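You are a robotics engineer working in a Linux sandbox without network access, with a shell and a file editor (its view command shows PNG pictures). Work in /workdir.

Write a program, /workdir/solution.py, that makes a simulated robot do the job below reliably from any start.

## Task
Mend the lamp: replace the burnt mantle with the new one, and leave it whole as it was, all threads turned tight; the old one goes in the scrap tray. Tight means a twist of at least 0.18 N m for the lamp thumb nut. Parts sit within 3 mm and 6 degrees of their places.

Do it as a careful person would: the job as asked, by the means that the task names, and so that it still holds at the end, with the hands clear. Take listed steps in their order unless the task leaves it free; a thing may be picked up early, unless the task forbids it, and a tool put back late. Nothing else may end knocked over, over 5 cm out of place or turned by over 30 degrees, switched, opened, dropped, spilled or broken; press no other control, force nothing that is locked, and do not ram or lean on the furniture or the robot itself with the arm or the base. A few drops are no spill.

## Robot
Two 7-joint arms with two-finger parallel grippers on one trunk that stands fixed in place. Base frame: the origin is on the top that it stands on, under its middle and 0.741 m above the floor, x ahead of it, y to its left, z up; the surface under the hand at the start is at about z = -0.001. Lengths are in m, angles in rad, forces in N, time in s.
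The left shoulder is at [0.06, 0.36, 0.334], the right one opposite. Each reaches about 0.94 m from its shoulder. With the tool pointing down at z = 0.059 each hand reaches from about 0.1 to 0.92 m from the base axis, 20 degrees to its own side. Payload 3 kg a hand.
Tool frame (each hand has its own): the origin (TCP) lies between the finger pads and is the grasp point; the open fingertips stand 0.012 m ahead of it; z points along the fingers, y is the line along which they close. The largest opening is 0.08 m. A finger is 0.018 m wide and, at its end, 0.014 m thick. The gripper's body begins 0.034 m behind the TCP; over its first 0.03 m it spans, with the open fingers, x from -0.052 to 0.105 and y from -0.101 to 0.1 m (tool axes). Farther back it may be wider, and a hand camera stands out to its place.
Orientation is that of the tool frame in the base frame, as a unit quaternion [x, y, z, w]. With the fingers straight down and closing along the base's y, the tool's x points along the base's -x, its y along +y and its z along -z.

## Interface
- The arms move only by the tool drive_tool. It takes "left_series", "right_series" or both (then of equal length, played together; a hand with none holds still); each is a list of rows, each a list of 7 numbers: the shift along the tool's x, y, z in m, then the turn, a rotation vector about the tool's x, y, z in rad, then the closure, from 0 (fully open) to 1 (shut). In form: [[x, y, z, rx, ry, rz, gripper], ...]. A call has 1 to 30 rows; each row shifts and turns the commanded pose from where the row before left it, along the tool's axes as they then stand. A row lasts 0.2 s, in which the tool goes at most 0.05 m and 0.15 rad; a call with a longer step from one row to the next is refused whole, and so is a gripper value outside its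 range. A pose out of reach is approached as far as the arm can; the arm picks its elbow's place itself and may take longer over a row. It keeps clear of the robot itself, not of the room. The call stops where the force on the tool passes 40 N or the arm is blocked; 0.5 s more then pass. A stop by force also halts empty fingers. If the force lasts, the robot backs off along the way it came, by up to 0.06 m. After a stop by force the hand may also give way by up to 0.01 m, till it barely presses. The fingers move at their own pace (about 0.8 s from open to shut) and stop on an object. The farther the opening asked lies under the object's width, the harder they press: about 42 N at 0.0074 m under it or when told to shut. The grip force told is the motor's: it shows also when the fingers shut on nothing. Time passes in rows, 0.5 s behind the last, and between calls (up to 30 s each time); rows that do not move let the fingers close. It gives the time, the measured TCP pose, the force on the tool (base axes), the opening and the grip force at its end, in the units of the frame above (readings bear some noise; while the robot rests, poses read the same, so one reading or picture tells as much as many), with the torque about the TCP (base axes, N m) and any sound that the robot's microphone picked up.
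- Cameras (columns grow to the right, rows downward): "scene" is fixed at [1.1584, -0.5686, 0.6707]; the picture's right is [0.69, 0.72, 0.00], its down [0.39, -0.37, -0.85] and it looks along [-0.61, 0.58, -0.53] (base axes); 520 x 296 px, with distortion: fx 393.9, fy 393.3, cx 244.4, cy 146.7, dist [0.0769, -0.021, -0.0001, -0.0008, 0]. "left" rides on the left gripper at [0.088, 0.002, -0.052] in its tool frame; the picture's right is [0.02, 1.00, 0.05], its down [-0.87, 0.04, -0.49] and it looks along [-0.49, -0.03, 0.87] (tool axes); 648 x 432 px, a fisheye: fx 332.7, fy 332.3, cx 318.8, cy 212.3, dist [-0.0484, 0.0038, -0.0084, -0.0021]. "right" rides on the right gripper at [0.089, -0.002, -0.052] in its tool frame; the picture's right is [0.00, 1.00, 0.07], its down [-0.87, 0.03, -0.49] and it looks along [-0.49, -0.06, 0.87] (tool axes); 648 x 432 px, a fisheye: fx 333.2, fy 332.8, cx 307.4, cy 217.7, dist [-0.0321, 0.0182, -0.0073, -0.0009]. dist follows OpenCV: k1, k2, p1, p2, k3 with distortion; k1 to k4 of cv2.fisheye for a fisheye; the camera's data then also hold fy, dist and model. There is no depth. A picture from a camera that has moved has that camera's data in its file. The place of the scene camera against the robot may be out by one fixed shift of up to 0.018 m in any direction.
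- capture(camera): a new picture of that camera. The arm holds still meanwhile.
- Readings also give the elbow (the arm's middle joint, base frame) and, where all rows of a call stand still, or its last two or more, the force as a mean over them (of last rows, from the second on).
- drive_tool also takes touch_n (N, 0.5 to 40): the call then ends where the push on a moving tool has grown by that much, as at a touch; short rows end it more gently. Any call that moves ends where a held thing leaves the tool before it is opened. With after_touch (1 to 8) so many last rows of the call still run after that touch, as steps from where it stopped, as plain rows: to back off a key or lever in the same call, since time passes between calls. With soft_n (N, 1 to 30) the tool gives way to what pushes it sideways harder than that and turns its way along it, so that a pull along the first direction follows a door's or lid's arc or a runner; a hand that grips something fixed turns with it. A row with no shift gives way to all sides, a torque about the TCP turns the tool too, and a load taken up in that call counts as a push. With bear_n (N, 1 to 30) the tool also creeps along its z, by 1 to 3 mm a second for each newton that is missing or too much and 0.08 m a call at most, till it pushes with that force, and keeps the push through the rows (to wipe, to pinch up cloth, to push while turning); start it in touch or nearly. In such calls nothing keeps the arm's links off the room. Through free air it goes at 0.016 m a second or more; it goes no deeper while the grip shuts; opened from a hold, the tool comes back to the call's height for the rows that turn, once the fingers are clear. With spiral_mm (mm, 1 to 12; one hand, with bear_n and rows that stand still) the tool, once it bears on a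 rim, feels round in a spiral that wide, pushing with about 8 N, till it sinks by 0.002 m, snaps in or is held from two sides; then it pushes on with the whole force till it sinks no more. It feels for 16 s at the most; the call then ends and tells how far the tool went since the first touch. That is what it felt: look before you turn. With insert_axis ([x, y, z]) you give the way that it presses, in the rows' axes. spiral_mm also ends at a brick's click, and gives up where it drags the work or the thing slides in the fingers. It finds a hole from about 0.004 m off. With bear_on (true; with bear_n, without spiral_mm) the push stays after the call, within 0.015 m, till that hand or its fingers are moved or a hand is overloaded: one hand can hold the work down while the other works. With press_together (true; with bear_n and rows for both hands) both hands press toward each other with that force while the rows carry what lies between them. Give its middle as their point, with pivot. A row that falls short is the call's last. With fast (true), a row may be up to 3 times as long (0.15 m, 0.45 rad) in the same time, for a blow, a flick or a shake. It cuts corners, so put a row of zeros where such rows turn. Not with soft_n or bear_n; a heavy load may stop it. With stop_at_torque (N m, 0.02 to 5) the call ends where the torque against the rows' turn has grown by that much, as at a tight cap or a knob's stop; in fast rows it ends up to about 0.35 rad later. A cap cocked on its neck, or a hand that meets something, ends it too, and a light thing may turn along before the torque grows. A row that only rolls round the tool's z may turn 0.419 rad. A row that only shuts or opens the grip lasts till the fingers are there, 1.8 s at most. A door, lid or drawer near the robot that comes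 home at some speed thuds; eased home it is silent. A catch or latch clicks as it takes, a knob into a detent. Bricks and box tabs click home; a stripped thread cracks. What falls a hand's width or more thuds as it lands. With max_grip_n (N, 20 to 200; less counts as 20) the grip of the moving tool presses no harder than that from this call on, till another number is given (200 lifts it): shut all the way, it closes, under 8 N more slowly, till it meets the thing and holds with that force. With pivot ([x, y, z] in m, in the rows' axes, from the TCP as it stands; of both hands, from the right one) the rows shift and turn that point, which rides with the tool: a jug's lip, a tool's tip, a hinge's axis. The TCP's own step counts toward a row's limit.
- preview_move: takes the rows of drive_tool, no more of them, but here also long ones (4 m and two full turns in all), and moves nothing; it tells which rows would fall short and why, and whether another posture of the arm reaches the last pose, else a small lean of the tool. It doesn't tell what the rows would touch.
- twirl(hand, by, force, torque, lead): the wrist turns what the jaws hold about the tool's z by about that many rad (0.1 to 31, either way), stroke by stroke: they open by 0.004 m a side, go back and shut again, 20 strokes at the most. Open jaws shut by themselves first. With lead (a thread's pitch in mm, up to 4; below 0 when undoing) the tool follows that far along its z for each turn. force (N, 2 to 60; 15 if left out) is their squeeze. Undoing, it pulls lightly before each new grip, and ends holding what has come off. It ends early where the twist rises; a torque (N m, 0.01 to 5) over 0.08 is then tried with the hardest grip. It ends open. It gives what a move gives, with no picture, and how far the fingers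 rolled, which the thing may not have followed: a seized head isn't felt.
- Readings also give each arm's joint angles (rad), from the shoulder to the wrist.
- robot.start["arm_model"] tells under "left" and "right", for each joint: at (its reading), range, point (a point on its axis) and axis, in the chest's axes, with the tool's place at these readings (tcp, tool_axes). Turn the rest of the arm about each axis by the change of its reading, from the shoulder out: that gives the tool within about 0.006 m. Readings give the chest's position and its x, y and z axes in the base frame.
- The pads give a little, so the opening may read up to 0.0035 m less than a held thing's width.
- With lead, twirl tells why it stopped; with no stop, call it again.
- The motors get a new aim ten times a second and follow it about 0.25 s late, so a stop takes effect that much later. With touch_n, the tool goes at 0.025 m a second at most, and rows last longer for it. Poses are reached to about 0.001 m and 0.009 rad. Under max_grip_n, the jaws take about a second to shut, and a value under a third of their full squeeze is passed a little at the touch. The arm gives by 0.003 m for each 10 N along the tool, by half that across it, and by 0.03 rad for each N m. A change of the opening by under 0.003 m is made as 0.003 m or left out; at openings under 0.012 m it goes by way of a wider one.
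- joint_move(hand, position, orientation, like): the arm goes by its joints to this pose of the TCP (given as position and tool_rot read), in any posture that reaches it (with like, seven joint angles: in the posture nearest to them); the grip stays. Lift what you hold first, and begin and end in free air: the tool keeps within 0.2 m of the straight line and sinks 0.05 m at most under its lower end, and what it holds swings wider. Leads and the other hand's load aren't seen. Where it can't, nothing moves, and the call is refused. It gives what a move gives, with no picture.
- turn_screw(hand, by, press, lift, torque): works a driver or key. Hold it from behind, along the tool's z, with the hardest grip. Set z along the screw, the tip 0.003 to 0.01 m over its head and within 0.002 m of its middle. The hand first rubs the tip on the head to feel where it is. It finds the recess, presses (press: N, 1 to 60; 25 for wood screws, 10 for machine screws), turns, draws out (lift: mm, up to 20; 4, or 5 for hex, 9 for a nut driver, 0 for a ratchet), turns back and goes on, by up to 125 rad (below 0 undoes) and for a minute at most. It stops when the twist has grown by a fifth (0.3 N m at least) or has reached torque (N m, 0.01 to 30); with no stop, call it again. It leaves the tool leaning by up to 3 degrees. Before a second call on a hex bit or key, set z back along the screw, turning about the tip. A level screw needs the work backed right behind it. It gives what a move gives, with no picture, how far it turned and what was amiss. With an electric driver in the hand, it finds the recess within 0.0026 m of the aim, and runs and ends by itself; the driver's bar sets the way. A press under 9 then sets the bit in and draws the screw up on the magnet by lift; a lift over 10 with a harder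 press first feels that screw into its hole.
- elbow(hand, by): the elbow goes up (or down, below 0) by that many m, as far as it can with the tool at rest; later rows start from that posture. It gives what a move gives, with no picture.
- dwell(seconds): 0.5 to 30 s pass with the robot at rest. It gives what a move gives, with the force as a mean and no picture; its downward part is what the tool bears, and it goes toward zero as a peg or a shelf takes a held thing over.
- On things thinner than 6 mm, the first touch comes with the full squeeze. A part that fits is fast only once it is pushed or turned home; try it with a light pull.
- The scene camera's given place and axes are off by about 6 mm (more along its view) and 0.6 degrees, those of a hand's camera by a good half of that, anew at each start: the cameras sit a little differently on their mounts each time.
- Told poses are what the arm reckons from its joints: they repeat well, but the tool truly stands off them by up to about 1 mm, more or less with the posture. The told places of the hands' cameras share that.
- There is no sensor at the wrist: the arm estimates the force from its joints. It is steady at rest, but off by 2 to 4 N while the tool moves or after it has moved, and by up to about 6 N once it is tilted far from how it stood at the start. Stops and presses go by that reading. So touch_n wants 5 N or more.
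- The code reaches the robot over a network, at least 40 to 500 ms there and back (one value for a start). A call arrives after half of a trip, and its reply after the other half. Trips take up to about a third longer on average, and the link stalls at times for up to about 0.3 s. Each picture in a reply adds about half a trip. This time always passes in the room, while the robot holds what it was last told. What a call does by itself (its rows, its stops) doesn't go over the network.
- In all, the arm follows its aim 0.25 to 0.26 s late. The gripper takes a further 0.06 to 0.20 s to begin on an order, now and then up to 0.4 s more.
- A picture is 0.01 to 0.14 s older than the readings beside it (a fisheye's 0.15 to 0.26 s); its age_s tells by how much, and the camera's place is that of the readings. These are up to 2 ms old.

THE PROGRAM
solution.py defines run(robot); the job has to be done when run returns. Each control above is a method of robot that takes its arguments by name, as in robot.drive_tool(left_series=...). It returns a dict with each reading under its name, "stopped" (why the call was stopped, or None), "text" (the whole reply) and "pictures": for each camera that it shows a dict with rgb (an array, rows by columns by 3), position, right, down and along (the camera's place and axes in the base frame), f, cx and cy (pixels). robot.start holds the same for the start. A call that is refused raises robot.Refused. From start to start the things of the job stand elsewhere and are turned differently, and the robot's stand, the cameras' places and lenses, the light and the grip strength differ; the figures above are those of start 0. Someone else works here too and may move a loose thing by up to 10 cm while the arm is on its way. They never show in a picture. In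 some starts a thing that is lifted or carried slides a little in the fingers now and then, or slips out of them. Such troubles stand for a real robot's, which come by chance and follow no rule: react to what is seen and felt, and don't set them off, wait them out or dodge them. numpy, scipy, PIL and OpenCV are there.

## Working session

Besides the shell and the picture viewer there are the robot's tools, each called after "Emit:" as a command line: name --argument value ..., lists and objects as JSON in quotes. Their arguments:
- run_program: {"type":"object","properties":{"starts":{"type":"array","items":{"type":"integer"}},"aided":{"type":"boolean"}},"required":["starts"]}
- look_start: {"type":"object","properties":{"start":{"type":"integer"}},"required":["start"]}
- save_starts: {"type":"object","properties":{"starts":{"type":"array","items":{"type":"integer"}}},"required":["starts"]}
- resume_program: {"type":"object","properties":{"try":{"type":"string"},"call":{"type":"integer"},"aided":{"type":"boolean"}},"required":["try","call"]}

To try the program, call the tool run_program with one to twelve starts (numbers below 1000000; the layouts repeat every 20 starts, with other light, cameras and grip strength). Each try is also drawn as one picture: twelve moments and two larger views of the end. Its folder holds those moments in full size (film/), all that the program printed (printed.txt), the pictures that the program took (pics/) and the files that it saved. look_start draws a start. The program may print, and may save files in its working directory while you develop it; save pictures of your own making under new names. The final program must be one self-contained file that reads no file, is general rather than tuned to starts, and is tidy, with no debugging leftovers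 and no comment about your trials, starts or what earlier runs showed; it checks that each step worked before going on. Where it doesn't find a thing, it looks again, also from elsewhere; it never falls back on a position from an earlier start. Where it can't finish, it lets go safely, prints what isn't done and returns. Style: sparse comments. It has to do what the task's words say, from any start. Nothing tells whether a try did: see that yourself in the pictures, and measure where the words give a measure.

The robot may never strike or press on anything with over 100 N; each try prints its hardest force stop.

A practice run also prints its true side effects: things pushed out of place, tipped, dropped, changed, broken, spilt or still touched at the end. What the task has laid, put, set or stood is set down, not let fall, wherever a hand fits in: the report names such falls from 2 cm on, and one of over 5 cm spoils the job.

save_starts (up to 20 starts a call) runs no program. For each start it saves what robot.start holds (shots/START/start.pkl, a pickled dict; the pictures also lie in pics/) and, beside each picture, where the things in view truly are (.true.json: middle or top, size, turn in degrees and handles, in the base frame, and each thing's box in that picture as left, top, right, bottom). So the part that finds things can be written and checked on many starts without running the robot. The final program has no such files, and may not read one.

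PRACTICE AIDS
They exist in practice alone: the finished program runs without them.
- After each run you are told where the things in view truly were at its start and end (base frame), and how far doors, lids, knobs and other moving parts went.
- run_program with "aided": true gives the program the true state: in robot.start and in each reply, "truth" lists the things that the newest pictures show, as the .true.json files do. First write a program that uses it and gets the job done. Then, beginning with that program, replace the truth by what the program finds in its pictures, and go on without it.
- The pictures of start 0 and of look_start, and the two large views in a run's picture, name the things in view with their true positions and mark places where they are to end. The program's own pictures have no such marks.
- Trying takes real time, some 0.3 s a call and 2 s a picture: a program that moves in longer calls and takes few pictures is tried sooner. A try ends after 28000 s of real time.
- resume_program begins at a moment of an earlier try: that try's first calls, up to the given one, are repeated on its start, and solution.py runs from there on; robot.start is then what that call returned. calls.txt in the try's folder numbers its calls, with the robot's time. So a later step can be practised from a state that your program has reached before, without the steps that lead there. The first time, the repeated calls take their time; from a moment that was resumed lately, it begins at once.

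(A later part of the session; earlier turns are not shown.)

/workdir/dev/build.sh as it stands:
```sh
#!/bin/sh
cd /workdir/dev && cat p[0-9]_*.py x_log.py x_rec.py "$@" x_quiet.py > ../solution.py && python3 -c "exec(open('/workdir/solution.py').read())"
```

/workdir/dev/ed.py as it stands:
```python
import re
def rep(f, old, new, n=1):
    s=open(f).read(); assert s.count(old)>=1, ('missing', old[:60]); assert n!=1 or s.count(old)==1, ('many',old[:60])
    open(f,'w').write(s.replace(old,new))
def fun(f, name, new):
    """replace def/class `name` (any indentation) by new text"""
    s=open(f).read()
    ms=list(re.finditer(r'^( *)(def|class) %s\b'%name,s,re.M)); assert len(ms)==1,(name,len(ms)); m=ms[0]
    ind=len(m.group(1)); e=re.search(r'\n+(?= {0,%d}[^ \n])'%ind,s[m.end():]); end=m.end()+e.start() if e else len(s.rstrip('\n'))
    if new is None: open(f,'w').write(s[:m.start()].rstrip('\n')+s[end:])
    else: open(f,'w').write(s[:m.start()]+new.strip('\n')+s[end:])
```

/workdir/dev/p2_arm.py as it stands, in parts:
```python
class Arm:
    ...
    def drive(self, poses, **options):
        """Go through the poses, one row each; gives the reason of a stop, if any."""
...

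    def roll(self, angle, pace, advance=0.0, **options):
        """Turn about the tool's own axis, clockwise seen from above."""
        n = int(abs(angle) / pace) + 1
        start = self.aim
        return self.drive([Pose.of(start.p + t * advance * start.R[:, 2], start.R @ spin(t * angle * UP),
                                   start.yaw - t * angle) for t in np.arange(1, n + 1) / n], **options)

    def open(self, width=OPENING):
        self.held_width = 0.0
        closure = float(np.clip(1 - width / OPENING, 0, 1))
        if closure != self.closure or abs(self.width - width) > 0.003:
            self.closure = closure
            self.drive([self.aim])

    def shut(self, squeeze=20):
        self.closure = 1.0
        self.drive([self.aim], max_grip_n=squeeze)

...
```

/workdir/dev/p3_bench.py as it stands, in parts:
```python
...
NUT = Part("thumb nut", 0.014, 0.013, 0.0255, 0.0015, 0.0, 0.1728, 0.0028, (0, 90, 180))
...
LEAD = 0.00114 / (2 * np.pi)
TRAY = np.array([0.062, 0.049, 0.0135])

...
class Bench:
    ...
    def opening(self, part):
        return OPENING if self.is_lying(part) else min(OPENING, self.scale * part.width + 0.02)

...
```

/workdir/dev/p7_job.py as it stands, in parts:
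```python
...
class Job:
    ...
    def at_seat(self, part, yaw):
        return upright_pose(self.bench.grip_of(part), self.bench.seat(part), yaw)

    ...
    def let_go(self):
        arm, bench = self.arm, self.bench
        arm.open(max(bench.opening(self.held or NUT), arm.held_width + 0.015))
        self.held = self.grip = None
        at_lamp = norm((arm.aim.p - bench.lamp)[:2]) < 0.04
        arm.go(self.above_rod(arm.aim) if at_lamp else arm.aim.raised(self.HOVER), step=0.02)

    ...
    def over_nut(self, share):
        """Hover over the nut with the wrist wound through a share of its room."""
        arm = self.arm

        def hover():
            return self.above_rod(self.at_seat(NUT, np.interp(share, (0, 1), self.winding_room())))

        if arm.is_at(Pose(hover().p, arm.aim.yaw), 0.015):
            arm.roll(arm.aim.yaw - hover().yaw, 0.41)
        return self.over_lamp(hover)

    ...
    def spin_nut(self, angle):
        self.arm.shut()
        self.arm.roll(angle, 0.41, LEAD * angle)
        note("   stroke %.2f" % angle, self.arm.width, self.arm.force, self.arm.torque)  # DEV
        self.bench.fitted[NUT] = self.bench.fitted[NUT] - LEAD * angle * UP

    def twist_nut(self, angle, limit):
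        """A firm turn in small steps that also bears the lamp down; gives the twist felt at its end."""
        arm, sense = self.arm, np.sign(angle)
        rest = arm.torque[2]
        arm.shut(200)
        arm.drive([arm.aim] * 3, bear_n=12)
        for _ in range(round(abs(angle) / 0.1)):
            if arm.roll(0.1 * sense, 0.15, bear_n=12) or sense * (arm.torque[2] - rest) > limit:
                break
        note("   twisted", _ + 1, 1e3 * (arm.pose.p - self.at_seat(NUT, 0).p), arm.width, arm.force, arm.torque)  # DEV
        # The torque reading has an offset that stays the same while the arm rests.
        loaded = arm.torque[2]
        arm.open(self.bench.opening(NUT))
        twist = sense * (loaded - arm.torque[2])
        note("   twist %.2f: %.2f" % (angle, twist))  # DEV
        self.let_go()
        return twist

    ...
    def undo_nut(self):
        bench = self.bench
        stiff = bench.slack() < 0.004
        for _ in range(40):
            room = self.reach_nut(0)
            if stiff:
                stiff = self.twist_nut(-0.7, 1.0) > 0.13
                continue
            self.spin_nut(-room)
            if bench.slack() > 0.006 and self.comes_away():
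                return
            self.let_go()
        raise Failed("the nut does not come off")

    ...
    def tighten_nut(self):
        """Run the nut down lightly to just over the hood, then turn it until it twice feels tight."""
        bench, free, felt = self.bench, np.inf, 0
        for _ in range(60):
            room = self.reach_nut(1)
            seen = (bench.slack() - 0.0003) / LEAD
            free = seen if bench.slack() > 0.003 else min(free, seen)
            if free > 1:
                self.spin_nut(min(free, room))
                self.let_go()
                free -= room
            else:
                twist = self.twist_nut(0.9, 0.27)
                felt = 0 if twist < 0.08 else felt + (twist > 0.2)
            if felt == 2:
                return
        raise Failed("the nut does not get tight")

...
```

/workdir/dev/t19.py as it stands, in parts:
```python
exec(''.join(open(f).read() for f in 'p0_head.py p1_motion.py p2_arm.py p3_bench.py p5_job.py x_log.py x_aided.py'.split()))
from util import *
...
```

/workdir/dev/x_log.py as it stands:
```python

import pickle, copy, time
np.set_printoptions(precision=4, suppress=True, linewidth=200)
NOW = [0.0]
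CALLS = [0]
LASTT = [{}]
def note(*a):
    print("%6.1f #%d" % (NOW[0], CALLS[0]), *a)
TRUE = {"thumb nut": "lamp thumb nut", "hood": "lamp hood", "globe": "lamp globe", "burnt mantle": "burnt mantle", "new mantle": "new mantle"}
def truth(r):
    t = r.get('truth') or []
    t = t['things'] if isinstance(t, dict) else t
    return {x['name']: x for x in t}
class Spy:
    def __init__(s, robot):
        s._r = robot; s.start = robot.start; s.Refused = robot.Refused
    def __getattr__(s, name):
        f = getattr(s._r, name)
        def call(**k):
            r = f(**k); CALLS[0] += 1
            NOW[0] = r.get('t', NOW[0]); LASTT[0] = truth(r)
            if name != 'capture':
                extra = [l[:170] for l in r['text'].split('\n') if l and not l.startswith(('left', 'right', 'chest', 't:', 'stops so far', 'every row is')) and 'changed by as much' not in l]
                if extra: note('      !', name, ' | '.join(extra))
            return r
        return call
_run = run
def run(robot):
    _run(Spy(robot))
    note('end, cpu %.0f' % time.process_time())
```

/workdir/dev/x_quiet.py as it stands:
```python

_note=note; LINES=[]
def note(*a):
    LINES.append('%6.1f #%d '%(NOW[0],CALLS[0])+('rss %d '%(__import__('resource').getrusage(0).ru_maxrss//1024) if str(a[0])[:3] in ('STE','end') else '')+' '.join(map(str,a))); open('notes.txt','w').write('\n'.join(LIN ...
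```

```bash
cd /workdir/dev; grep -h " X \|heard" ../runs/047*/notes.txt | cut -c14-250 | head -60; cat ../runs/047*/printed.txt
```

```text
base passes 2 -49 G2(1:-60>-44) -180.0
fast passes 7 -58 -179.0
fast25 passes 5 -55 -179.0
base passes 3 -55 G11(-1:-63>-31) 180.0
fast passes 3 -31 179.0
 fast25 passes 5 -61 179.0
 base passes 3 -57 G3(-1:-67>-38) 178.0
 fast passes 4 -65 178.0
 fast25 passes 3 -59 G0(1:-59>-53) 176.0
 base passes 5 -57 176.0
 base passes 2 -62 G3(-1:-61>-45) G6(1:-57>-40) 173.0
 fast passes 4 -66 175.0
 fast25 passes 3 -66 175.0
 base passes 4 -65 175.0
 base passes 2 -57 G6(1:-53>-43) 174.0
     ! drive_tool heard: crash
 fast passes 6 -62 G6(-1:-67>-51) 171.0
 fast25 passes 5 -68 171.0
 base passes 5 -69 171.0
 base passes 4 -61 170.0
 base passes 4 -67 172.0
 base passes 3 -57 172.0
 base passes 3 -54 172.0
 base passes 5 -58 171.0
 base passes 4 -61 172.0
 base passes 4 -65 172.0
 base passes 4 -58 172.0
 base passes 3 -67 171.0
 base passes 5 -63 171.0
 base passes 3 -62 171.0
 base passes 3 -53 G6(-1:-58>-49) 170.0
 fast passes 7 -56 170.0
 fast25 passes 3 -56 G0(1:-56>-49) 169.0
 base passes 3 -54 G6(-1:-59>-53) 169.0
 fast passes 4 -59 168.0
 fast25 passes 4 -58 168.0
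 base passes 5 -57 168.0
 base passes 4 -62 168.0
 base passes 4 -65 G10(-1:-58>-52) 167.0
 fast passes 6 -57 166.0
 fast25 passes 5 -71 167.0
```

```bash
cd /workdir/dev && python3 - <<'EOF'
from ed import *
f='p7_job.py'
fun(f,'twist_nut','''
    def twist_nut(self, *angles):
        """Turn firmly, bearing the lamp down, until the nut resists; gives the twist felt at the end."""
        arm, sense = self.arm, np.sign(angles[0])
        rest = arm.torque[2]
        arm.shut(200)
        arm.drive([arm.aim] * 3, bear_n=12)
        for angle in angles:
            if arm.roll(angle, bear_n=12) or sense * (arm.torque[2] - rest) > 0.27:
                break
        note("   twisted", 1e3 * (arm.pose.p - self.at_seat(NUT, 0).p), arm.width, arm.force, arm.torque)  # DEV
        # The torque reading has an offset that stays the same while the arm rests.
        loaded = arm.torque[2]
        arm.open(self.bench.opening(NUT))
        twist = sense * (loaded - arm.torque[2])
        note("   twist %.2f: %.2f" % (angle, twist))  # DEV
        self.let_go()
        return twist
''')
rep(f,'self.twist_nut(-0.7, 1.0)','self.twist_nut(-0.8)')
rep(f,'''self.twist_nut(0.9, 0.27)
                felt = 0 if twist < 0.08 else felt + (twist > 0.2)
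            if felt == 2:''','''self.twist_nut(0.3, 0.3, 0.3)
                felt = 0 if twist < 0.08 else felt + (twist > TIGHT + 0.02) + (twist > TIGHT + 0.1)
            if felt >= 2:''')
rep(f,'then turn it until it twice feels tight."""','then turn it until it feels tight amply or twice."""')
rep(f,'hover().yaw, 0.41)','hover().yaw)')
rep(f,'self.arm.roll(angle, 0.41, LEAD * angle)','self.arm.roll(angle, LEAD * angle)')
rep('p2_arm.py','def roll(self, angle, pace, advance','def roll(self, angle, advance')
rep('p2_arm.py','abs(angle) / pace','abs(angle) / 0.41')
rep('p3_bench.py','TRAY = np','TIGHT = 0.18\nTRAY = np')
EOF
grep -n "roll(" p*.py; cat p4*.py p5*.py p6*.py
```

```text
p2_arm.py:68:    def roll(self, angle, advance=0.0, **options):
p7_job.py:420:            arm.roll(arm.aim.yaw - hover().yaw)
p7_job.py:433:        self.arm.roll(angle, LEAD * angle)
p7_job.py:444:            if arm.roll(angle, bear_n=12) or sense * (arm.torque[2] - rest) > 0.27:

# ---------------------------------------------------------------- pictures

# Tints that edges are told by are directions in (lightness, blueness).
ANY, PALE, DARK, BLUE, BRASS = (0, 0), (1, 0), (-1, 0), (0, 1), (0, -1)
RED, PAPER = "red", "paper"


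class View:
    """A picture with its camera."""

    def __init__(self, picture, arm=None):
        self.rgb = np.float32(picture["rgb"])
        self.hand, self.tool, self.opening = (arm.hand, arm.pose, arm.width) if arm else (None,) * 3
        self.focal = np.array([picture["f"], picture.get("fy", picture["f"])])
        self.centre = np.array([picture["cx"], picture["cy"]]) - 0.5
        self.fisheye = picture.get("model") == "fisheye"
        self.bend = [*list(picture.get("dist", []))[:4 if self.fisheye else 2][::-1], 1]
        axes = np.array([picture["right"], picture["down"], picture["along"]]).T
        self.told = np.array(picture["position"]), spin(spin_of(axes))
        self.p, self.R = self.told
        self.load = []

    def correct(self, mount):
        """Apply a shift and a turn of the camera on its bracket."""
        self.p = self.told[0] + self.tool.R @ mount[:3]
        self.R = self.told[1] @ spin(mount[3:])

    def project(self, points):
        local = (points - self.p) @ self.R
        off = norm(local[..., :2]) + 1e-12
        angle = np.arctan2(off, local[..., 2])
        spread = angle.clip(max=1.3) if self.fisheye else np.tan(angle.clip(max=0.9))
        return local[..., :2] * (spread * np.polyval(self.bend, spread ** 2) / off)[..., None] * self.focal \
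            + self.centre

    def rays(self, pixels):
        flat = (np.asarray(pixels) - self.centre) / self.focal
        spreads = np.linspace(0, 1.3, 200)
        spread = np.interp(norm(flat), spreads * np.polyval(self.bend, spreads ** 2), spreads)
        angle = np.asarray(spread if self.fisheye else np.arctan(spread))[..., None]
        return np.concatenate([unit(flat) * np.sin(angle), np.cos(angle)], -1) @ self.R.T

    def shows(self, points):
        """Whether points fall in the picture and are not behind the fingers."""
        pixels = self.project(points)
        inside = ((pixels > 2) & (pixels < np.array(self.rgb.shape[1::-1]) - 3)).all(-1)
        if self.tool is None:
            return inside
        inside &= norm(pixels - self.centre) < 0.51 * self.rgb.shape[1]
        eye, ray = (self.p - self.tool.p) @ self.tool.R, (points - self.p) @ self.tool.R + 1e-12
        for side in (-1, 1):
            for box in (((-0.011, -0.001, -0.02), (0.011, 0.017, 0.014)),
                        ((-0.012, 0.0, -0.06), (0.012, 0.034, -0.01)),
                        ((-0.03, -0.05, -0.06), (0.03, 0.1, -0.033))):
                corners = (np.array(box) + [0, self.opening / 2, 0]) * [1, side, 1]
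                a, b = (corners[0] - eye) / ray, (corners[1] - eye) / ray
                enter, leave = np.minimum(a, b).max(-1), np.maximum(a, b).min(-1)
                inside &= (enter > leave) | (enter > 1) | (leave < 0)
        return inside

    def sample(self, image, pixels):
        flat = np.float32(pixels).reshape(-1, 2)
        padded = np.pad(flat, ((0, 1024 - len(flat) % 1024), (0, 0))).reshape(-1, 1024, 2)
        values = cv2.remap(image, padded, None, cv2.INTER_LINEAR, borderMode=cv2.BORDER_REPLICATE)
        return values.reshape(-1, *image.shape[2:])[:len(flat)].reshape(pixels.shape[:-1] + image.shape[2:])

    def at(self, image, points):
        return self.sample(image, self.project(points))

    @cached_property
    def colours(self):
        """How blue, red, pale and so on each pixel is; unknown behind the fingers."""
        pixels = np.moveaxis(np.indices(self.rgb.shape[:2])[::-1, ::2, ::2], 0, -1)
        shown = cv2.resize(np.uint8(self.shows(self.p + self.rays(pixels))), self.rgb.shape[1::-1])
        r, g, b = np.where(shown, np.moveaxis(np.log(blur(self.rgb, 0.8) + 8), -1, 0), np.nan)
        return {BLUE: (b - r).clip(0.15, 0.55) / 0.25, RED: (r - g).clip(0.35, 0.7) / 0.25, BRASS: (g - b) / 0.35,
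                PAPER: (b - np.nanpercentile(b, 55)).clip(0.1, 0.6) / 0.4, PALE: (2 * b - r) / 0.6, DARK: -r / 0.6}

    def pixel_size(self, point):
        return norm(point - self.p) / self.focal[0]

    @cached_property
    def slopes(self):
        """Relative gradients of lightness and of blue against yellow."""
        light, blue = blur(self.rgb.mean(-1), 0.9), blur(self.rgb[..., 2] - self.rgb[..., 0], 1.3) / 2
        level = blur(light, 10) + 15
        return np.dstack([np.gradient(image, axis=axis) / level for image in (light, blue) for axis in (1, 0)])

    def edges(self, pixels, normals, tints):
        """Strength and likeness of edges across which the tint falls off along the normal."""
        slopes = self.sample(self.slopes, pixels)
        across = slopes[..., 0::2] * normals[..., :1] + slopes[..., 1::2] * normals[..., 1:]
        power, total = (across ** 2).sum(-1), (slopes ** 2).sum(-1)
        power *= (across * tints).sum(-1) <= 0
        return np.sqrt(power), (2 * power - total).clip(0) / (total + 0.015 ** 2)


def blur(image, sigma):
    return cv2.GaussianBlur(np.float32(image), (0, 0), sigma)


def grid(*axes):
    return np.stack(np.meshgrid(*axes), -1).reshape(-1, len(axes))


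def ring_pairs(height, first, second, count=12):
    out = heading(np.arange(count) * 2 * np.pi / count)
    return np.stack([first * out, second * out]) + height * UP


def frame_pairs(half, bands, count):
    along = (np.arange(count) + 0.5) / count * 2 - 1
    border = np.vstack([grid(along, (-1, 1), [0]), grid((-1, 1), along, [0])])
    return np.stack([np.vstack([border * half + side * band * np.trunc(border) for band in bands])
                     for side in (-1, 1)])


def locate(views, colour, pairs, guesses, steps, count=1, sees=lambda view, trials: True):
    """The best (x, y, z, yaw, size) for a figure whose first points show more of a colour than its second."""

    def contrast(trials):
        if len(trials) > 2000:
            return np.concatenate([contrast(half) for half in np.array_split(trials, 2)])
        turns = spin(trials[:, 3:4] * UP).transpose(0, 2, 1)
        points = trials[:, None, :3] + pairs[:, None] @ (trials[:, 4, None, None] * turns)
        return sum(np.nan_to_num(np.tanh(np.subtract(*view.at(view.colours[colour], points)))).mean(1)
                   * sees(view, trials) for view in views)

    scores, found = contrast(guesses), []
    moves = grid(*[(-step, 0, step) if step else [0] for step in steps])
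    for _ in range(count):
        best = guesses[np.argmax(scores)]
        scores[norm((guesses - best)[:, :2]) < 0.025] = -1
        for pace in (0.6, 0.6, 0.4, 0.4, 0.2, 0.2, 0.1, 0.1, 0.05, 0.05):
            best = best + pace * moves[np.argmax(contrast(best + pace * moves))]
        found.append((contrast(best[None])[0], best))
    return sorted(found, key=lambda candidate: -candidate[0])


class Table:
    """The table top: where two pictures from different places agree when laid on its plane."""

    CELL, CORNER = 0.003, np.array([-0.1, -0.7])

    def __init__(self, pairs, level):
        cells = np.moveaxis(np.indices((400, 467)), 0, -1) * self.CELL + self.CORNER
        points = np.dstack([cells, np.full(cells.shape[:2], level)])
        found = np.zeros(cells.shape[:2], bool)
        for pair in pairs:
            flat = [np.log(view.at(blur(view.rgb, 0.7), points).sum(-1) + 10) for view in pair]
            a, b = (np.tanh((blur(image, 1) - blur(image, 3)) / 0.02) for image in flat)
            agree = blur(a * b, 7) > 0.55 * (blur(a * a + b * b, 7) / 2 + 0.01)
            found |= agree & pair[0].shows(points) & pair[1].shows(points)
        self.depth = ndimage.distance_transform_edt(np.pad(ndimage.binary_fill_holes(found)[1:-1, 1:-1], 1))

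    def inside(self, points):
        """How far the points lie inside the edge."""
        cells = (points[..., :2] - self.CORNER) / self.CELL
        return self.CELL * ndimage.map_coordinates(self.depth, np.moveaxis(cells, -1, 0), order=0) - 0.02

# ---------------------------------------------------------------- fitting round things

# A form is a profile of (height, radius) corners with its tint, and its sharp rims as
# (height, radius, tint inside), all in mm.
Form = namedtuple("Form", "profile tint rims")
SOCK = [(0, 10.3), (5, 10.3), (5, 8), (12, 11.6), (20.5, 12.5), (29, 11.6), (36, 8), (36, 10.3), (41, 10.3)]
TANK = Form([(0, 54), (30, 53), (45, 45), (56, 20), (72, 15), (73, 33.5), (78, 33.5)], None,
            [(86.2, 33.65, PALE), (85.1, 30.4, DARK)])
ROD = Form([(93, 3.4), (183.2, 3.4)], BRASS, [(183.2, 3.4, BRASS)])
FORMS = {
    NUT: Form([(0, 8), (3.9, 8), (3.9, 13), (14, 13)], BRASS,
              [(14, 13, ANY), (14, 3.85, DARK), (3.9, 13, BRASS), (0, 8, ANY), (0, 4.8, ANY)]),
    HOOD: Form([(1.7, 40), (15.8, 18.55), (31.75, 18.55)], BLUE,
               [(1.7, 40.05, BLUE), (31.75, 18.55, ANY), (31.75, 4.2, DARK)]),
    GLOBE: Form([(0, 0), (68.8, 0)], None,
                [(68.5, 27.55, PALE), (67.7, 25.3, DARK), (2.2, 27.55, PALE), (1.4, 25.35, DARK)]),
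    FRESH: Form(SOCK, PALE, [(41, 10.3, PALE), (39.9, 4.25, DARK), (0, 10.3, PALE), (1.1, 4.25, DARK)]),
    BURNT: Form(SOCK, DARK, [(41, 10.3, ANY), (39.9, 4.25, DARK), (0, 10.3, DARK)]),
}


class Solid:
    """A form somewhere in the room."""

    def __init__(self, form, place, scale):
        self.form, self.foot = form, place.foot
        self.axes = 0.001 * scale * spin(between(UP, place.axis))

    def world(self, points):
        return self.foot + points @ self.axes.T

    def local(self, points):
        return (points - self.foot) @ np.linalg.inv(self.axes).T

    def hides(self, eye, points):
        heights, radii = np.array(self.form.profile, float).T
        start = self.local(points)
        ray = unit(self.local(eye) - start)
        size = np.hypot(radii.max(), heights[-1] / 2)
        nearest = ((heights[-1] / 2 * UP - start) * ray).sum(-1, keepdims=True)
        along = start[:, None] + (nearest + np.arange(-size, size, 1.5)).clip(1.5)[..., None] * ray[:, None]
        return (norm(along[..., :2]) < np.interp(along[..., 2] + 0.2, heights, radii, 0, 0) - 0.3).any(1)

    def contour(self, eye):
        """Points of the rims and of the silhouette, with their tangents and tints."""
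        found = []
        for height, radius, tint in self.form.rims:
            out = heading(np.linspace(0, 2 * np.pi, int(24 + 1.5 * radius), endpoint=False))
            found += [(radius * o + height * UP, (-o[1], o[0], 0), tint) for o in out]
        eye = self.local(eye)
        for (h0, r0), (h1, r1) in zip(self.form.profile, self.form.profile[1:]) if self.form.tint else ():
            slope = (r1 - r0) / (h1 - h0 + 1e-9)
            facing = (r0 + slope * (eye[2] - h0)) / norm(eye[:2])
            for side in (-1, 1) if abs(facing) < 0.7 else ():
                out = heading(np.arctan2(eye[1], eye[0]) + side * np.arccos(facing))
                found += [((r0 + slope * (h - h0)) * out + h * UP, slope * out + UP, self.form.tint)
                          for h in np.arange(h0 + 0.75, h1, 1.5)]
        return [np.array(column, float) for column in zip(*found)]

    def depth(self):
        """How far it reaches under the middle of its foot."""
        lowest = self.axes[2]
        return max(r * norm(lowest[:2]) - h * lowest[2] for h, r, *_ in [(0, 0), *self.form.rims])


class Outline:
    """The part of a solid's contour that a view shows."""

    def __init__(self, view, solid, hiders=()):
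        points, tangents, tints = solid.contour(view.p)
        seen = view.shows(solid.world(points))
        for hider in {solid, *hiders, *view.load}:
            seen &= ~hider.hides(view.p, solid.world(points))
        self.view, self.points, self.tints = view, points[seen], tints[seen]
        self.pixels = self.project(solid)
        normals = unit(view.project(solid.world(self.points + 0.1 * tangents[seen])) - self.pixels) @ [[0, 1], [-1, 0]]
        outward = self.pixels - view.project(solid.world(self.points * UP))
        self.normals = normals * np.sign((normals * outward).sum(-1, keepdims=True))
        self.weights = None

    def project(self, solid, shifts=0.0):
        return self.view.project(solid.world(self.points) + shifts)

    def likeness(self, solid, shifts=0.0):
        return self.view.edges(self.project(solid, shifts), self.normals, self.tints)[1]

    def snap(self, reach):
        """Move each point to the clearest edge within reach."""
        steps = np.arange(-reach - 1, reach + 1.01, 0.25)
        strength, likeness = self.view.edges(self.pixels + steps[:, None, None] * self.normals, self.normals, self.tints)
        strength = ndimage.gaussian_filter1d(strength, 2, axis=0, mode="nearest")
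        peaks = (strength[4:-4] > strength[3:-5]) & (strength[4:-4] >= strength[5:-3])
        merit = peaks * (likeness * np.sqrt(strength) * np.exp(-0.5 * (steps[:, None] / reach) ** 2))[4:-4]
        best = 4 + merit.argmax(0)
        self.pixels = self.pixels + steps[best, None] * self.normals
        self.weights = likeness[best, np.arange(len(best))] * merit.any(0)
        return self

    def misfit(self, solid):
        return ((self.project(solid) - self.pixels) * self.normals).sum(-1)


def adjust(misfit, weights, x, spread, tolerances):
    """Robust least squares for parameters that are expected within their spread of zero."""
    for tolerance in tolerances:
        r = misfit(x)
        J = np.array([(misfit(x + 1e-3 * step) - r) / 1e-3 for step in np.diag(spread)])
        w = weights / (1 + (r / tolerance) ** 2)
        x = x - spread * np.linalg.solve((J * w) @ J.T + np.eye(len(x)), J @ (w * r) + x / spread)
    return x


Fit = namedtuple("Fit", "x score scores outlines")


def fit(view, model, spread, x, hiders=()):
    """Fit the solids `model(x)` to a view's edges."""

    def misfit(trial):
        moved = model(trial)
        return np.concatenate([outline.misfit(moved[i]) for i, outline in outlines])

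    for reach in (4, 2, 1.5):
        solids = model(x)
        outlines = [(i, Outline(view, solid, [*solids, *hiders]).snap(reach)) for i, solid in enumerate(solids)]
        weights = np.concatenate([outline.weights for _, outline in outlines])
        x = adjust(misfit, weights, x, np.array(spread), (0.6 * reach, 0.4 * reach))
    solids = model(x)
    matched = np.array([outline.weights @ np.exp(-outline.misfit(solids[i]) ** 2) for i, outline in outlines])
    counts = np.array([len(outline.weights) for _, outline in outlines])
    return Fit(x, matched.sum() / (counts.sum() + 10), matched / (counts + 10), outlines)


def sweep(view, solids, directions, reach, hiders=()):
    """The shift along the directions at which the solids best match a view's edges."""
< truncated lines 301-333 >
...65, r, 8) for r in (0.021, 0.032)]),
                                     ring_pairs(0.03, 0.02, 0.05)]),
               BURNT: (DARK, 0.005, [ring_pairs(0.02, 0.006, 0.028, 8)]),
               FRESH: (PALE, 0.005, [ring_pairs(0.04, 0.0075, 0.018, 8), ring_pairs(0.015, 0.007, 0.028, 8)])}
    # How well a part has to match to tell it from the rest of the lamp, and from things on the table.
    ON_LAMP = {NUT: 0.35, HOOD: 0.43, GLOBE: 0.53, BURNT: 0.27, FRESH: 0.2}
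    ON_TABLE = {NUT: 0.6, HOOD: 0.7, GLOBE: 0.47, BURNT: 0.62, FRESH: 0.62}

    def __init__(self, robot, bench):
        self.robot, self.bench = robot, bench
        self.mounts = {"left": np.zeros(6), "right": np.zeros(6)}
        self.sightings = []
        self.calibration = np.zeros(23)

    def capture(self, arm=None):
        time.sleep(0.3)
        camera = arm.hand if arm else "scene"
        view = View(self.robot.capture(camera=camera)["pictures"][camera], arm)
        if arm:
            view.correct(self.mounts[camera])
        return view

    def solid(self, part, place):
        return Solid(FORMS[part], place, self.bench.scale)

    def lamp_solids(self):
        return lamp_solids(self.bench.lamp, self.bench.scale, self.bench.fitted)

    # -- first sight

    def survey(self, scene, views):
        """Find everything in views of both hands by turns; gives the name of what is missing."""
        self.spot_lamp([scene, *views])
        if sum(self.sight_lamp(view, 0.02, (-0.05, 0, 0.05)) for view in views) < 2:
            return "lamp"
        self.calibrate()
        for view in views:
            view.correct(self.mounts[view.hand])
        self.bench.table = Table(zip(views[2:], views[4:]), self.bench.lamp[2])
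        if not self.spot_leaflet([scene, *views]):
            return "leaflet"
        if not self.tray(views):
            return "scrap tray"
        return None if self.part(views, FRESH) else FRESH.name

    def spot_lamp(self, views):
        pairs = np.hstack([self.TANK_PAIRS, ring_pairs(0.147, 0.031, 0.05)])
        guesses = spots(self.MIDDLE, 0.5, 0.015, size=1.07)
        _, found = locate(views, BLUE, pairs, guesses, (0.015, 0.015, 0, 0, 0.05), 3)[0]
        self.bench.lamp, self.bench.scale = found[:3], found[4] + 0.02
        self.calibration[:4] = *(found[:3] - self.MIDDLE), self.bench.scale - 1.07
        self.sightings = []

    def sight_lamp(self, view, reach=0.007, growths=(0,)):
        """Keep the outlines of the untouched lamp for the calibration."""
        bench = self.bench

        def model(x):
            return lamp_solids(bench.lamp + x[:3], bench.scale + x[3],
                               {**bench.fitted, NUT: bench.fitted[NUT] + x[4] * UP})

        fits = []
        for grown in growths:
            x = np.array([0, 0, -0.15 * grown, grown, 0])
            x[:3] += sweep(view, model(x), view.R.T[:2], reach)
            fits.append(fit(view, model, (0.01, 0.01, 0.01, 0.03, 0.002), x))
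        best = max(fits, key=score_of)
        note("   sight %.2f" % best.score, 1e3 * best.x)  # DEV
        if best.score > 0.3:
            self.sightings += best.outlines
        return best.score > 0.3

    def calibrate(self):
        """Fit the lamp's place and size together with how the cameras sit on the hands."""
        bench = self.bench

        def misfit(x):
            bench.lamp, bench.scale = self.MIDDLE + x[:3], 1.07 + x[3]
            bench.fitted = {**dict(zip((BURNT, GLOBE, HOOD), x[4:10].reshape(3, 2) @ self.LEVEL)), NUT: x[10] * UP}
            self.mounts = {"left": x[11:17], "right": x[17:]}
            for view in {outline.view for _, outline in self.sightings}:
                view.correct(self.mounts[view.hand])
            solids = self.lamp_solids()
            return np.concatenate([outline.misfit(solids[i]) for i, outline in self.sightings])

        spread = np.array([1, 1, 0.006, 0.08] + [0.0005] * 6 + [0.0015] + ([0.003] * 3 + [0.004] * 3) * 2)
        weights = 0.15 * np.concatenate([outline.weights for _, outline in self.sightings])
        self.calibration = adjust(misfit, weights, self.calibration, spread, (50, 10, 3, 1, 0.6, 0.6))
        misfit(self.calibration)

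    def spot_leaflet(self, views):
        lean = spin([np.pi / 3, 0, 0])

        def board(bands, count):
            return (frame_pairs(np.array([0.5, 0.365, 0]), bands, count) + [0, 0.365, 0]) @ lean.T

        def faces(view, trials):
            return (unit(view.p - trials[:, :3]) * (spin(trials[:, 3:4] * UP) @ lean[:, 2])).sum(1) > 0.15

        guesses = spots(self.bench.on_table(self.MIDDLE), 0.55, 0.04, np.arange(24) * np.pi / 12, 0.425)
        guesses = guesses[((guesses[:, :3] - self.bench.lamp) * heading(guesses[:, 3] + np.pi / 2)).sum(1) > 0]
        _, rough = locate(views, PAPER, board((0.015, 0.05, 0.12), 5), guesses,
                          (0.04, 0.04, 0, 0.26, 0), 4, faces)[0]
        guesses = rough + grid(*[np.arange(-n, n + 1) for n in (4, 4, 0, 2, 3)]) * [0.008, 0.008, 0, 0.04, 0.01]
        score, found = locate(views, PAPER, board((0.005, 0.012, 0.025), 20), guesses,
                              (0.012, 0.012, 0, 0.06, 0.012), 1, faces)[0]
        note("   leaflet %.2f" % score, found)  # DEV
        self.bench.leaflet = leaflet_blocks(found[:3], *found[3:])
        return score > 0.8

    # -- later looks

    def tray(self, views):
        bench = self.bench
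        middle, reach = (bench.tray.middle, 0.16) if bench.tray else (self.MIDDLE, 0.52)
        guesses = spots(bench.on_table(middle), reach, 0.02, np.arange(4) * np.pi / 4)
        score, found = locate(views, RED, frame_pairs(TRAY, (0.004, 0.01, 0.02), 4) + 1.6 * TRAY[2] * UP,
                              guesses, (0.02, 0.02, 0, 0.6, 0), 3)[0]
        note("   tray %.2f" % score, found)  # DEV
        if score > 0.2 * len(views):
            bench.tray = Block(found[:3] + TRAY[2] * UP, spin(found[3] * UP), TRAY)
        return score > 0.2 * len(views)

    def lamp_turn(self, views):
        """The direction of the red knob on the tank."""
        guesses = spots(self.bench.lamp, 0, 1, np.arange(0, 2 * np.pi, 0.1), self.bench.scale)
        return locate(views, RED, ring_pairs(0.062, 0.005, 0.013) + [0.037, 0, 0], guesses, (0, 0, 0, 0.1, 0))[0][1][3]

    def fit_lamp(self, view, foot):
        """Measure where the lamp stands, near `foot`, and how its topmost part sits."""
        bench = self.bench
        top = [None, *bench.fitted][-1]

        def model(x):
            fitted = {part: x[2:] if part is top else off for part, off in bench.fitted.items()}
            return lamp_solids(foot + x[:2] @ self.LEVEL, bench.scale, fitted)

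        x = np.append([0, 0], bench.fitted.get(top, 0 * UP))
        x[:2] = sweep(view, model(x), self.LEVEL, 0.009)[:2]
        if top:
            *below, topmost = model(x)
            x[2:] += sweep(view, [topmost], UP[None], 0.012, below)
        play = 0.00003 if top is NUT else 0.0004
        found = fit(view, model, (0.005, 0.005, play, play, 0.005), x)
        note("   lamp %.2f" % found.score, found.scores, 1e3 * found.x)  # DEV
        if found.score < 0.3:
            return None
        bench.lamp = foot + found.x[:2] @ self.LEVEL
        if top and found.scores[-1] > 0.3:
            bench.fitted[top] = found.x[2:]
        return found

    def lamp(self, view):
        found = self.fit_lamp(view, self.bench.lamp)
        if not found:
            guesses = spots(self.bench.lamp, 0.15, 0.015, size=self.bench.scale)
            for _, spot in locate([view], BLUE, self.TANK_PAIRS, guesses, (0.015, 0.015, 0, 0, 0), 4):
                found = found or self.fit_lamp(view, spot[:3])
        return found

    def on_lamp(self, view, part):
        """Find a part that was let go over the lamp on the rod, at whatever height."""
        bench = self.bench
        if norm(bench.loose[part].foot - bench.lamp) > 0.04:
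            return False
        for height in np.arange(0, bench.scale * (ROD_TOP - part.seat) + 0.01, 0.02):
            bench.fitted[part] = height * UP
            found = self.fit_lamp(view, bench.lamp)
            if found and found.scores[-1] > self.ON_LAMP[part] and bench.fitted[part][2] > -part.doubt:
                del bench.loose[part]
                return True
        del bench.fitted[part]
        return False

    def resting(self, part, point, tilt, turn):
        """A part at rest on the table with its middle over a point."""
        place = Place(0 * UP, np.cos(tilt) * UP + np.sin(tilt) * heading(turn))
        height = self.bench.floor(point) + self.solid(part, place).depth()
        return Place(at_height(point - self.bench.middle(part, place), height), place.axis)

    def settled(self, part, place):
        """The way of resting that is nearest to a place."""
        (x, y, z), tilts = place.axis, np.radians(part.tilts)
        tilt = tilts[np.argmin(np.abs(np.cos(tilts) - z))]
        return self.resting(part, self.bench.middle(part, place), tilt, np.arctan2(y, x))

    def beside_lamp(self, view, trials):
        rays = unit(trials[:, :3] + 0.02 * UP - view.p)
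        stack = self.bench.lamp + self.bench.scale * np.outer((0.045, 0.08, 0.11, 0.14, 0.17), UP)
        return (norm(np.cross(rays[:, None], stack - view.p)) > [0.062] + [0.042] * 4).all(1)

    def likely_places(self, views, part):
        bench = self.bench
        middle, reach, points = self.MIDDLE, 0.5, []
        if part in bench.loose:
            yield self.settled(part, bench.loose[part])
            middle, reach = bench.middle(part, bench.loose[part]), 0.3
            points.append(middle)
        colour, step, figures = self.FIGURES[part]
        guesses = spots(bench.on_table(middle), reach, step, size=bench.scale)
        guesses = guesses[clearance(guesses[:, None, :3], 0, bench.obstacles("tray", *bench.loose)) > 0]
        for pairs in figures:
            found = locate(views, colour, pairs, guesses, (step, step, 0, 0, 0), 6, self.beside_lamp)
            points += [spot[:3] for _, spot in found]
        turns = np.arange(12) * np.pi / (12 if part in LIKE_ENDED else 6)
        for tilt, point in itertools.product(np.radians(part.tilts), points):
            for turn in turns if np.sin(tilt) > 0.1 else [0]:
                yield self.resting(part, point, tilt, turn)

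    def fit_loose(self, view, part, place):
        middle = self.bench.middle(part, place)

        def moved(x):
            turn = spin(x[3] * UP)
            return Place(middle + x[:3] + turn @ (place.foot - middle), turn @ place.axis)

        hiders = self.lamp_solids()
        x = np.append(sweep(view, [self.solid(part, place)], self.LEVEL, 0.012, hiders), 0)
        found = fit(view, lambda x: [self.solid(part, moved(x))], (0.01, 0.01, 0.001, 0.2), x, hiders)
        taken = any(norm(self.bench.middle(other, at) - middle - found.x[:3]) < 0.02
                    for other, at in self.bench.loose.items() if other is not part)
        return Sight(0 if taken else found.score, moved(found.x))

    def contrast(self, view, part, place):
        """How much more of its colour a part's silhouette holds than what surrounds it."""
        solid = self.solid(part, place)
        border = cv2.convexHull(np.float32(view.project(solid.world(solid.contour(view.p)[0]))))[:, 0]
        middle, colour = view.project(self.bench.middle(part, place)), view.colours[self.FIGURES[part][0]]
        inner, outer = (view.sample(colour, middle + share * (border - middle)) for share in (0.6, 1.4))
        return np.nan_to_num(np.tanh(inner - outer)).mean()

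    def best_coloured(self, view, part, sights):
        """Of places with a faint outline, the one that the colours bear out."""

        def merit(sight):
            return sight.score * (1 + self.contrast(view, part, sight.place))

        places = [sight.place for sight in sorted(sights, key=merit)[-4:]]
        if part is NUT:
            places += [self.bench.reversed(part, place) for place in places]
        best = max((self.fit_loose(view, part, self.settled(part, place)) for place in places), key=merit)
        note("   faint", part.name, "%.2f %.2f" % (best.score, merit(best)), *best.place)  # DEV
        return best.place if merit(best) > self.ON_TABLE[part] else None

    def part(self, views, part):
        """Find a loose part where it was last, or else around there, standing or fallen."""
        sights = []
        for place in self.likely_places(views, part):
            # Of several views two have to agree.
            sights.append(sorted((self.fit_loose(view, part, place) for view in views), key=score_of)[-2:][0])
            score, place = sights[-1]
            if score > (0.62 if len(views) == 1 else 0.46):
                note("   part", part.name, "%.2f" % score, *place)  # DEV
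                break
        else:
            place = len(views) == 1 and self.best_coloured(views[0], part, sights)
        if place:
            self.bench.record(part, place)
        return place

    def scrapped(self, view):
        """Find the burnt mantle as a gap in the red of the tray, however it lies."""
        bench = self.bench
        guesses = spots(bench.on_table(bench.tray.middle), 0.08, 0.005, size=bench.scale)
        guesses = guesses[bench.over_tray(guesses[:, :3], 0.01)]
        score, found = locate([view], RED, ring_pairs(0.015, 0.022, 0.006), guesses, (0.002, 0.002, 0, 0, 0))[0]
        note("   scrapped %.2f" % score, found)  # DEV
        if score > 0.55:
            bench.loose[BURNT] = Place(found[:3])
        return score > 0.55

    def anywhere(self, view, part):
        return self.on_lamp(view, part) or (part is BURNT and self.scrapped(view)) or self.part([view], part)

    def held(self, view, part, grip):
        """How a part now sits in the fingers; small changes are averaged in, large ones need a clear sight."""

        def slid(x):
            turn = spin([x[3], x[4], 0])
            return Place(turn @ grip.foot + x[:3], turn @ grip.axis)

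        def model(x):
            return [self.solid(part, slid(x).carried_by(view.tool))]

        best = Sight(0.3, grip)
        for tipped in (0, 0.1, -0.1, 0.2, -0.2):
            x = np.array([0, 0, 0, 0, tipped], float)
            x[:3] = sweep(view, model(x), view.tool.R.T[::2], 0.01) @ view.tool.R
            found = fit(view, model, (0.003, 0.0005, 0.003, 0.002, 0.03), x)
            note("   held", part.name, "%.2f" % found.score, 1e3 * found.x[:3], np.degrees(found.x[3:]))  # DEV
            if norm(found.x[:3]) > 0.0015 or abs(found.x[4]) > 0.025:
                best = max(best, Sight(found.score - 0.12, slid(found.x)), key=score_of)
            else:
                best = max(best, Sight(found.score, slid(found.x / 2)), key=score_of)
            if best.score > 0.55:
                break
        view.load = [self.solid(part, best.place.carried_by(view.tool))]
        return best.place
```

```bash
cd /workdir/dev && ./build.sh
```

```text
(no output)
```

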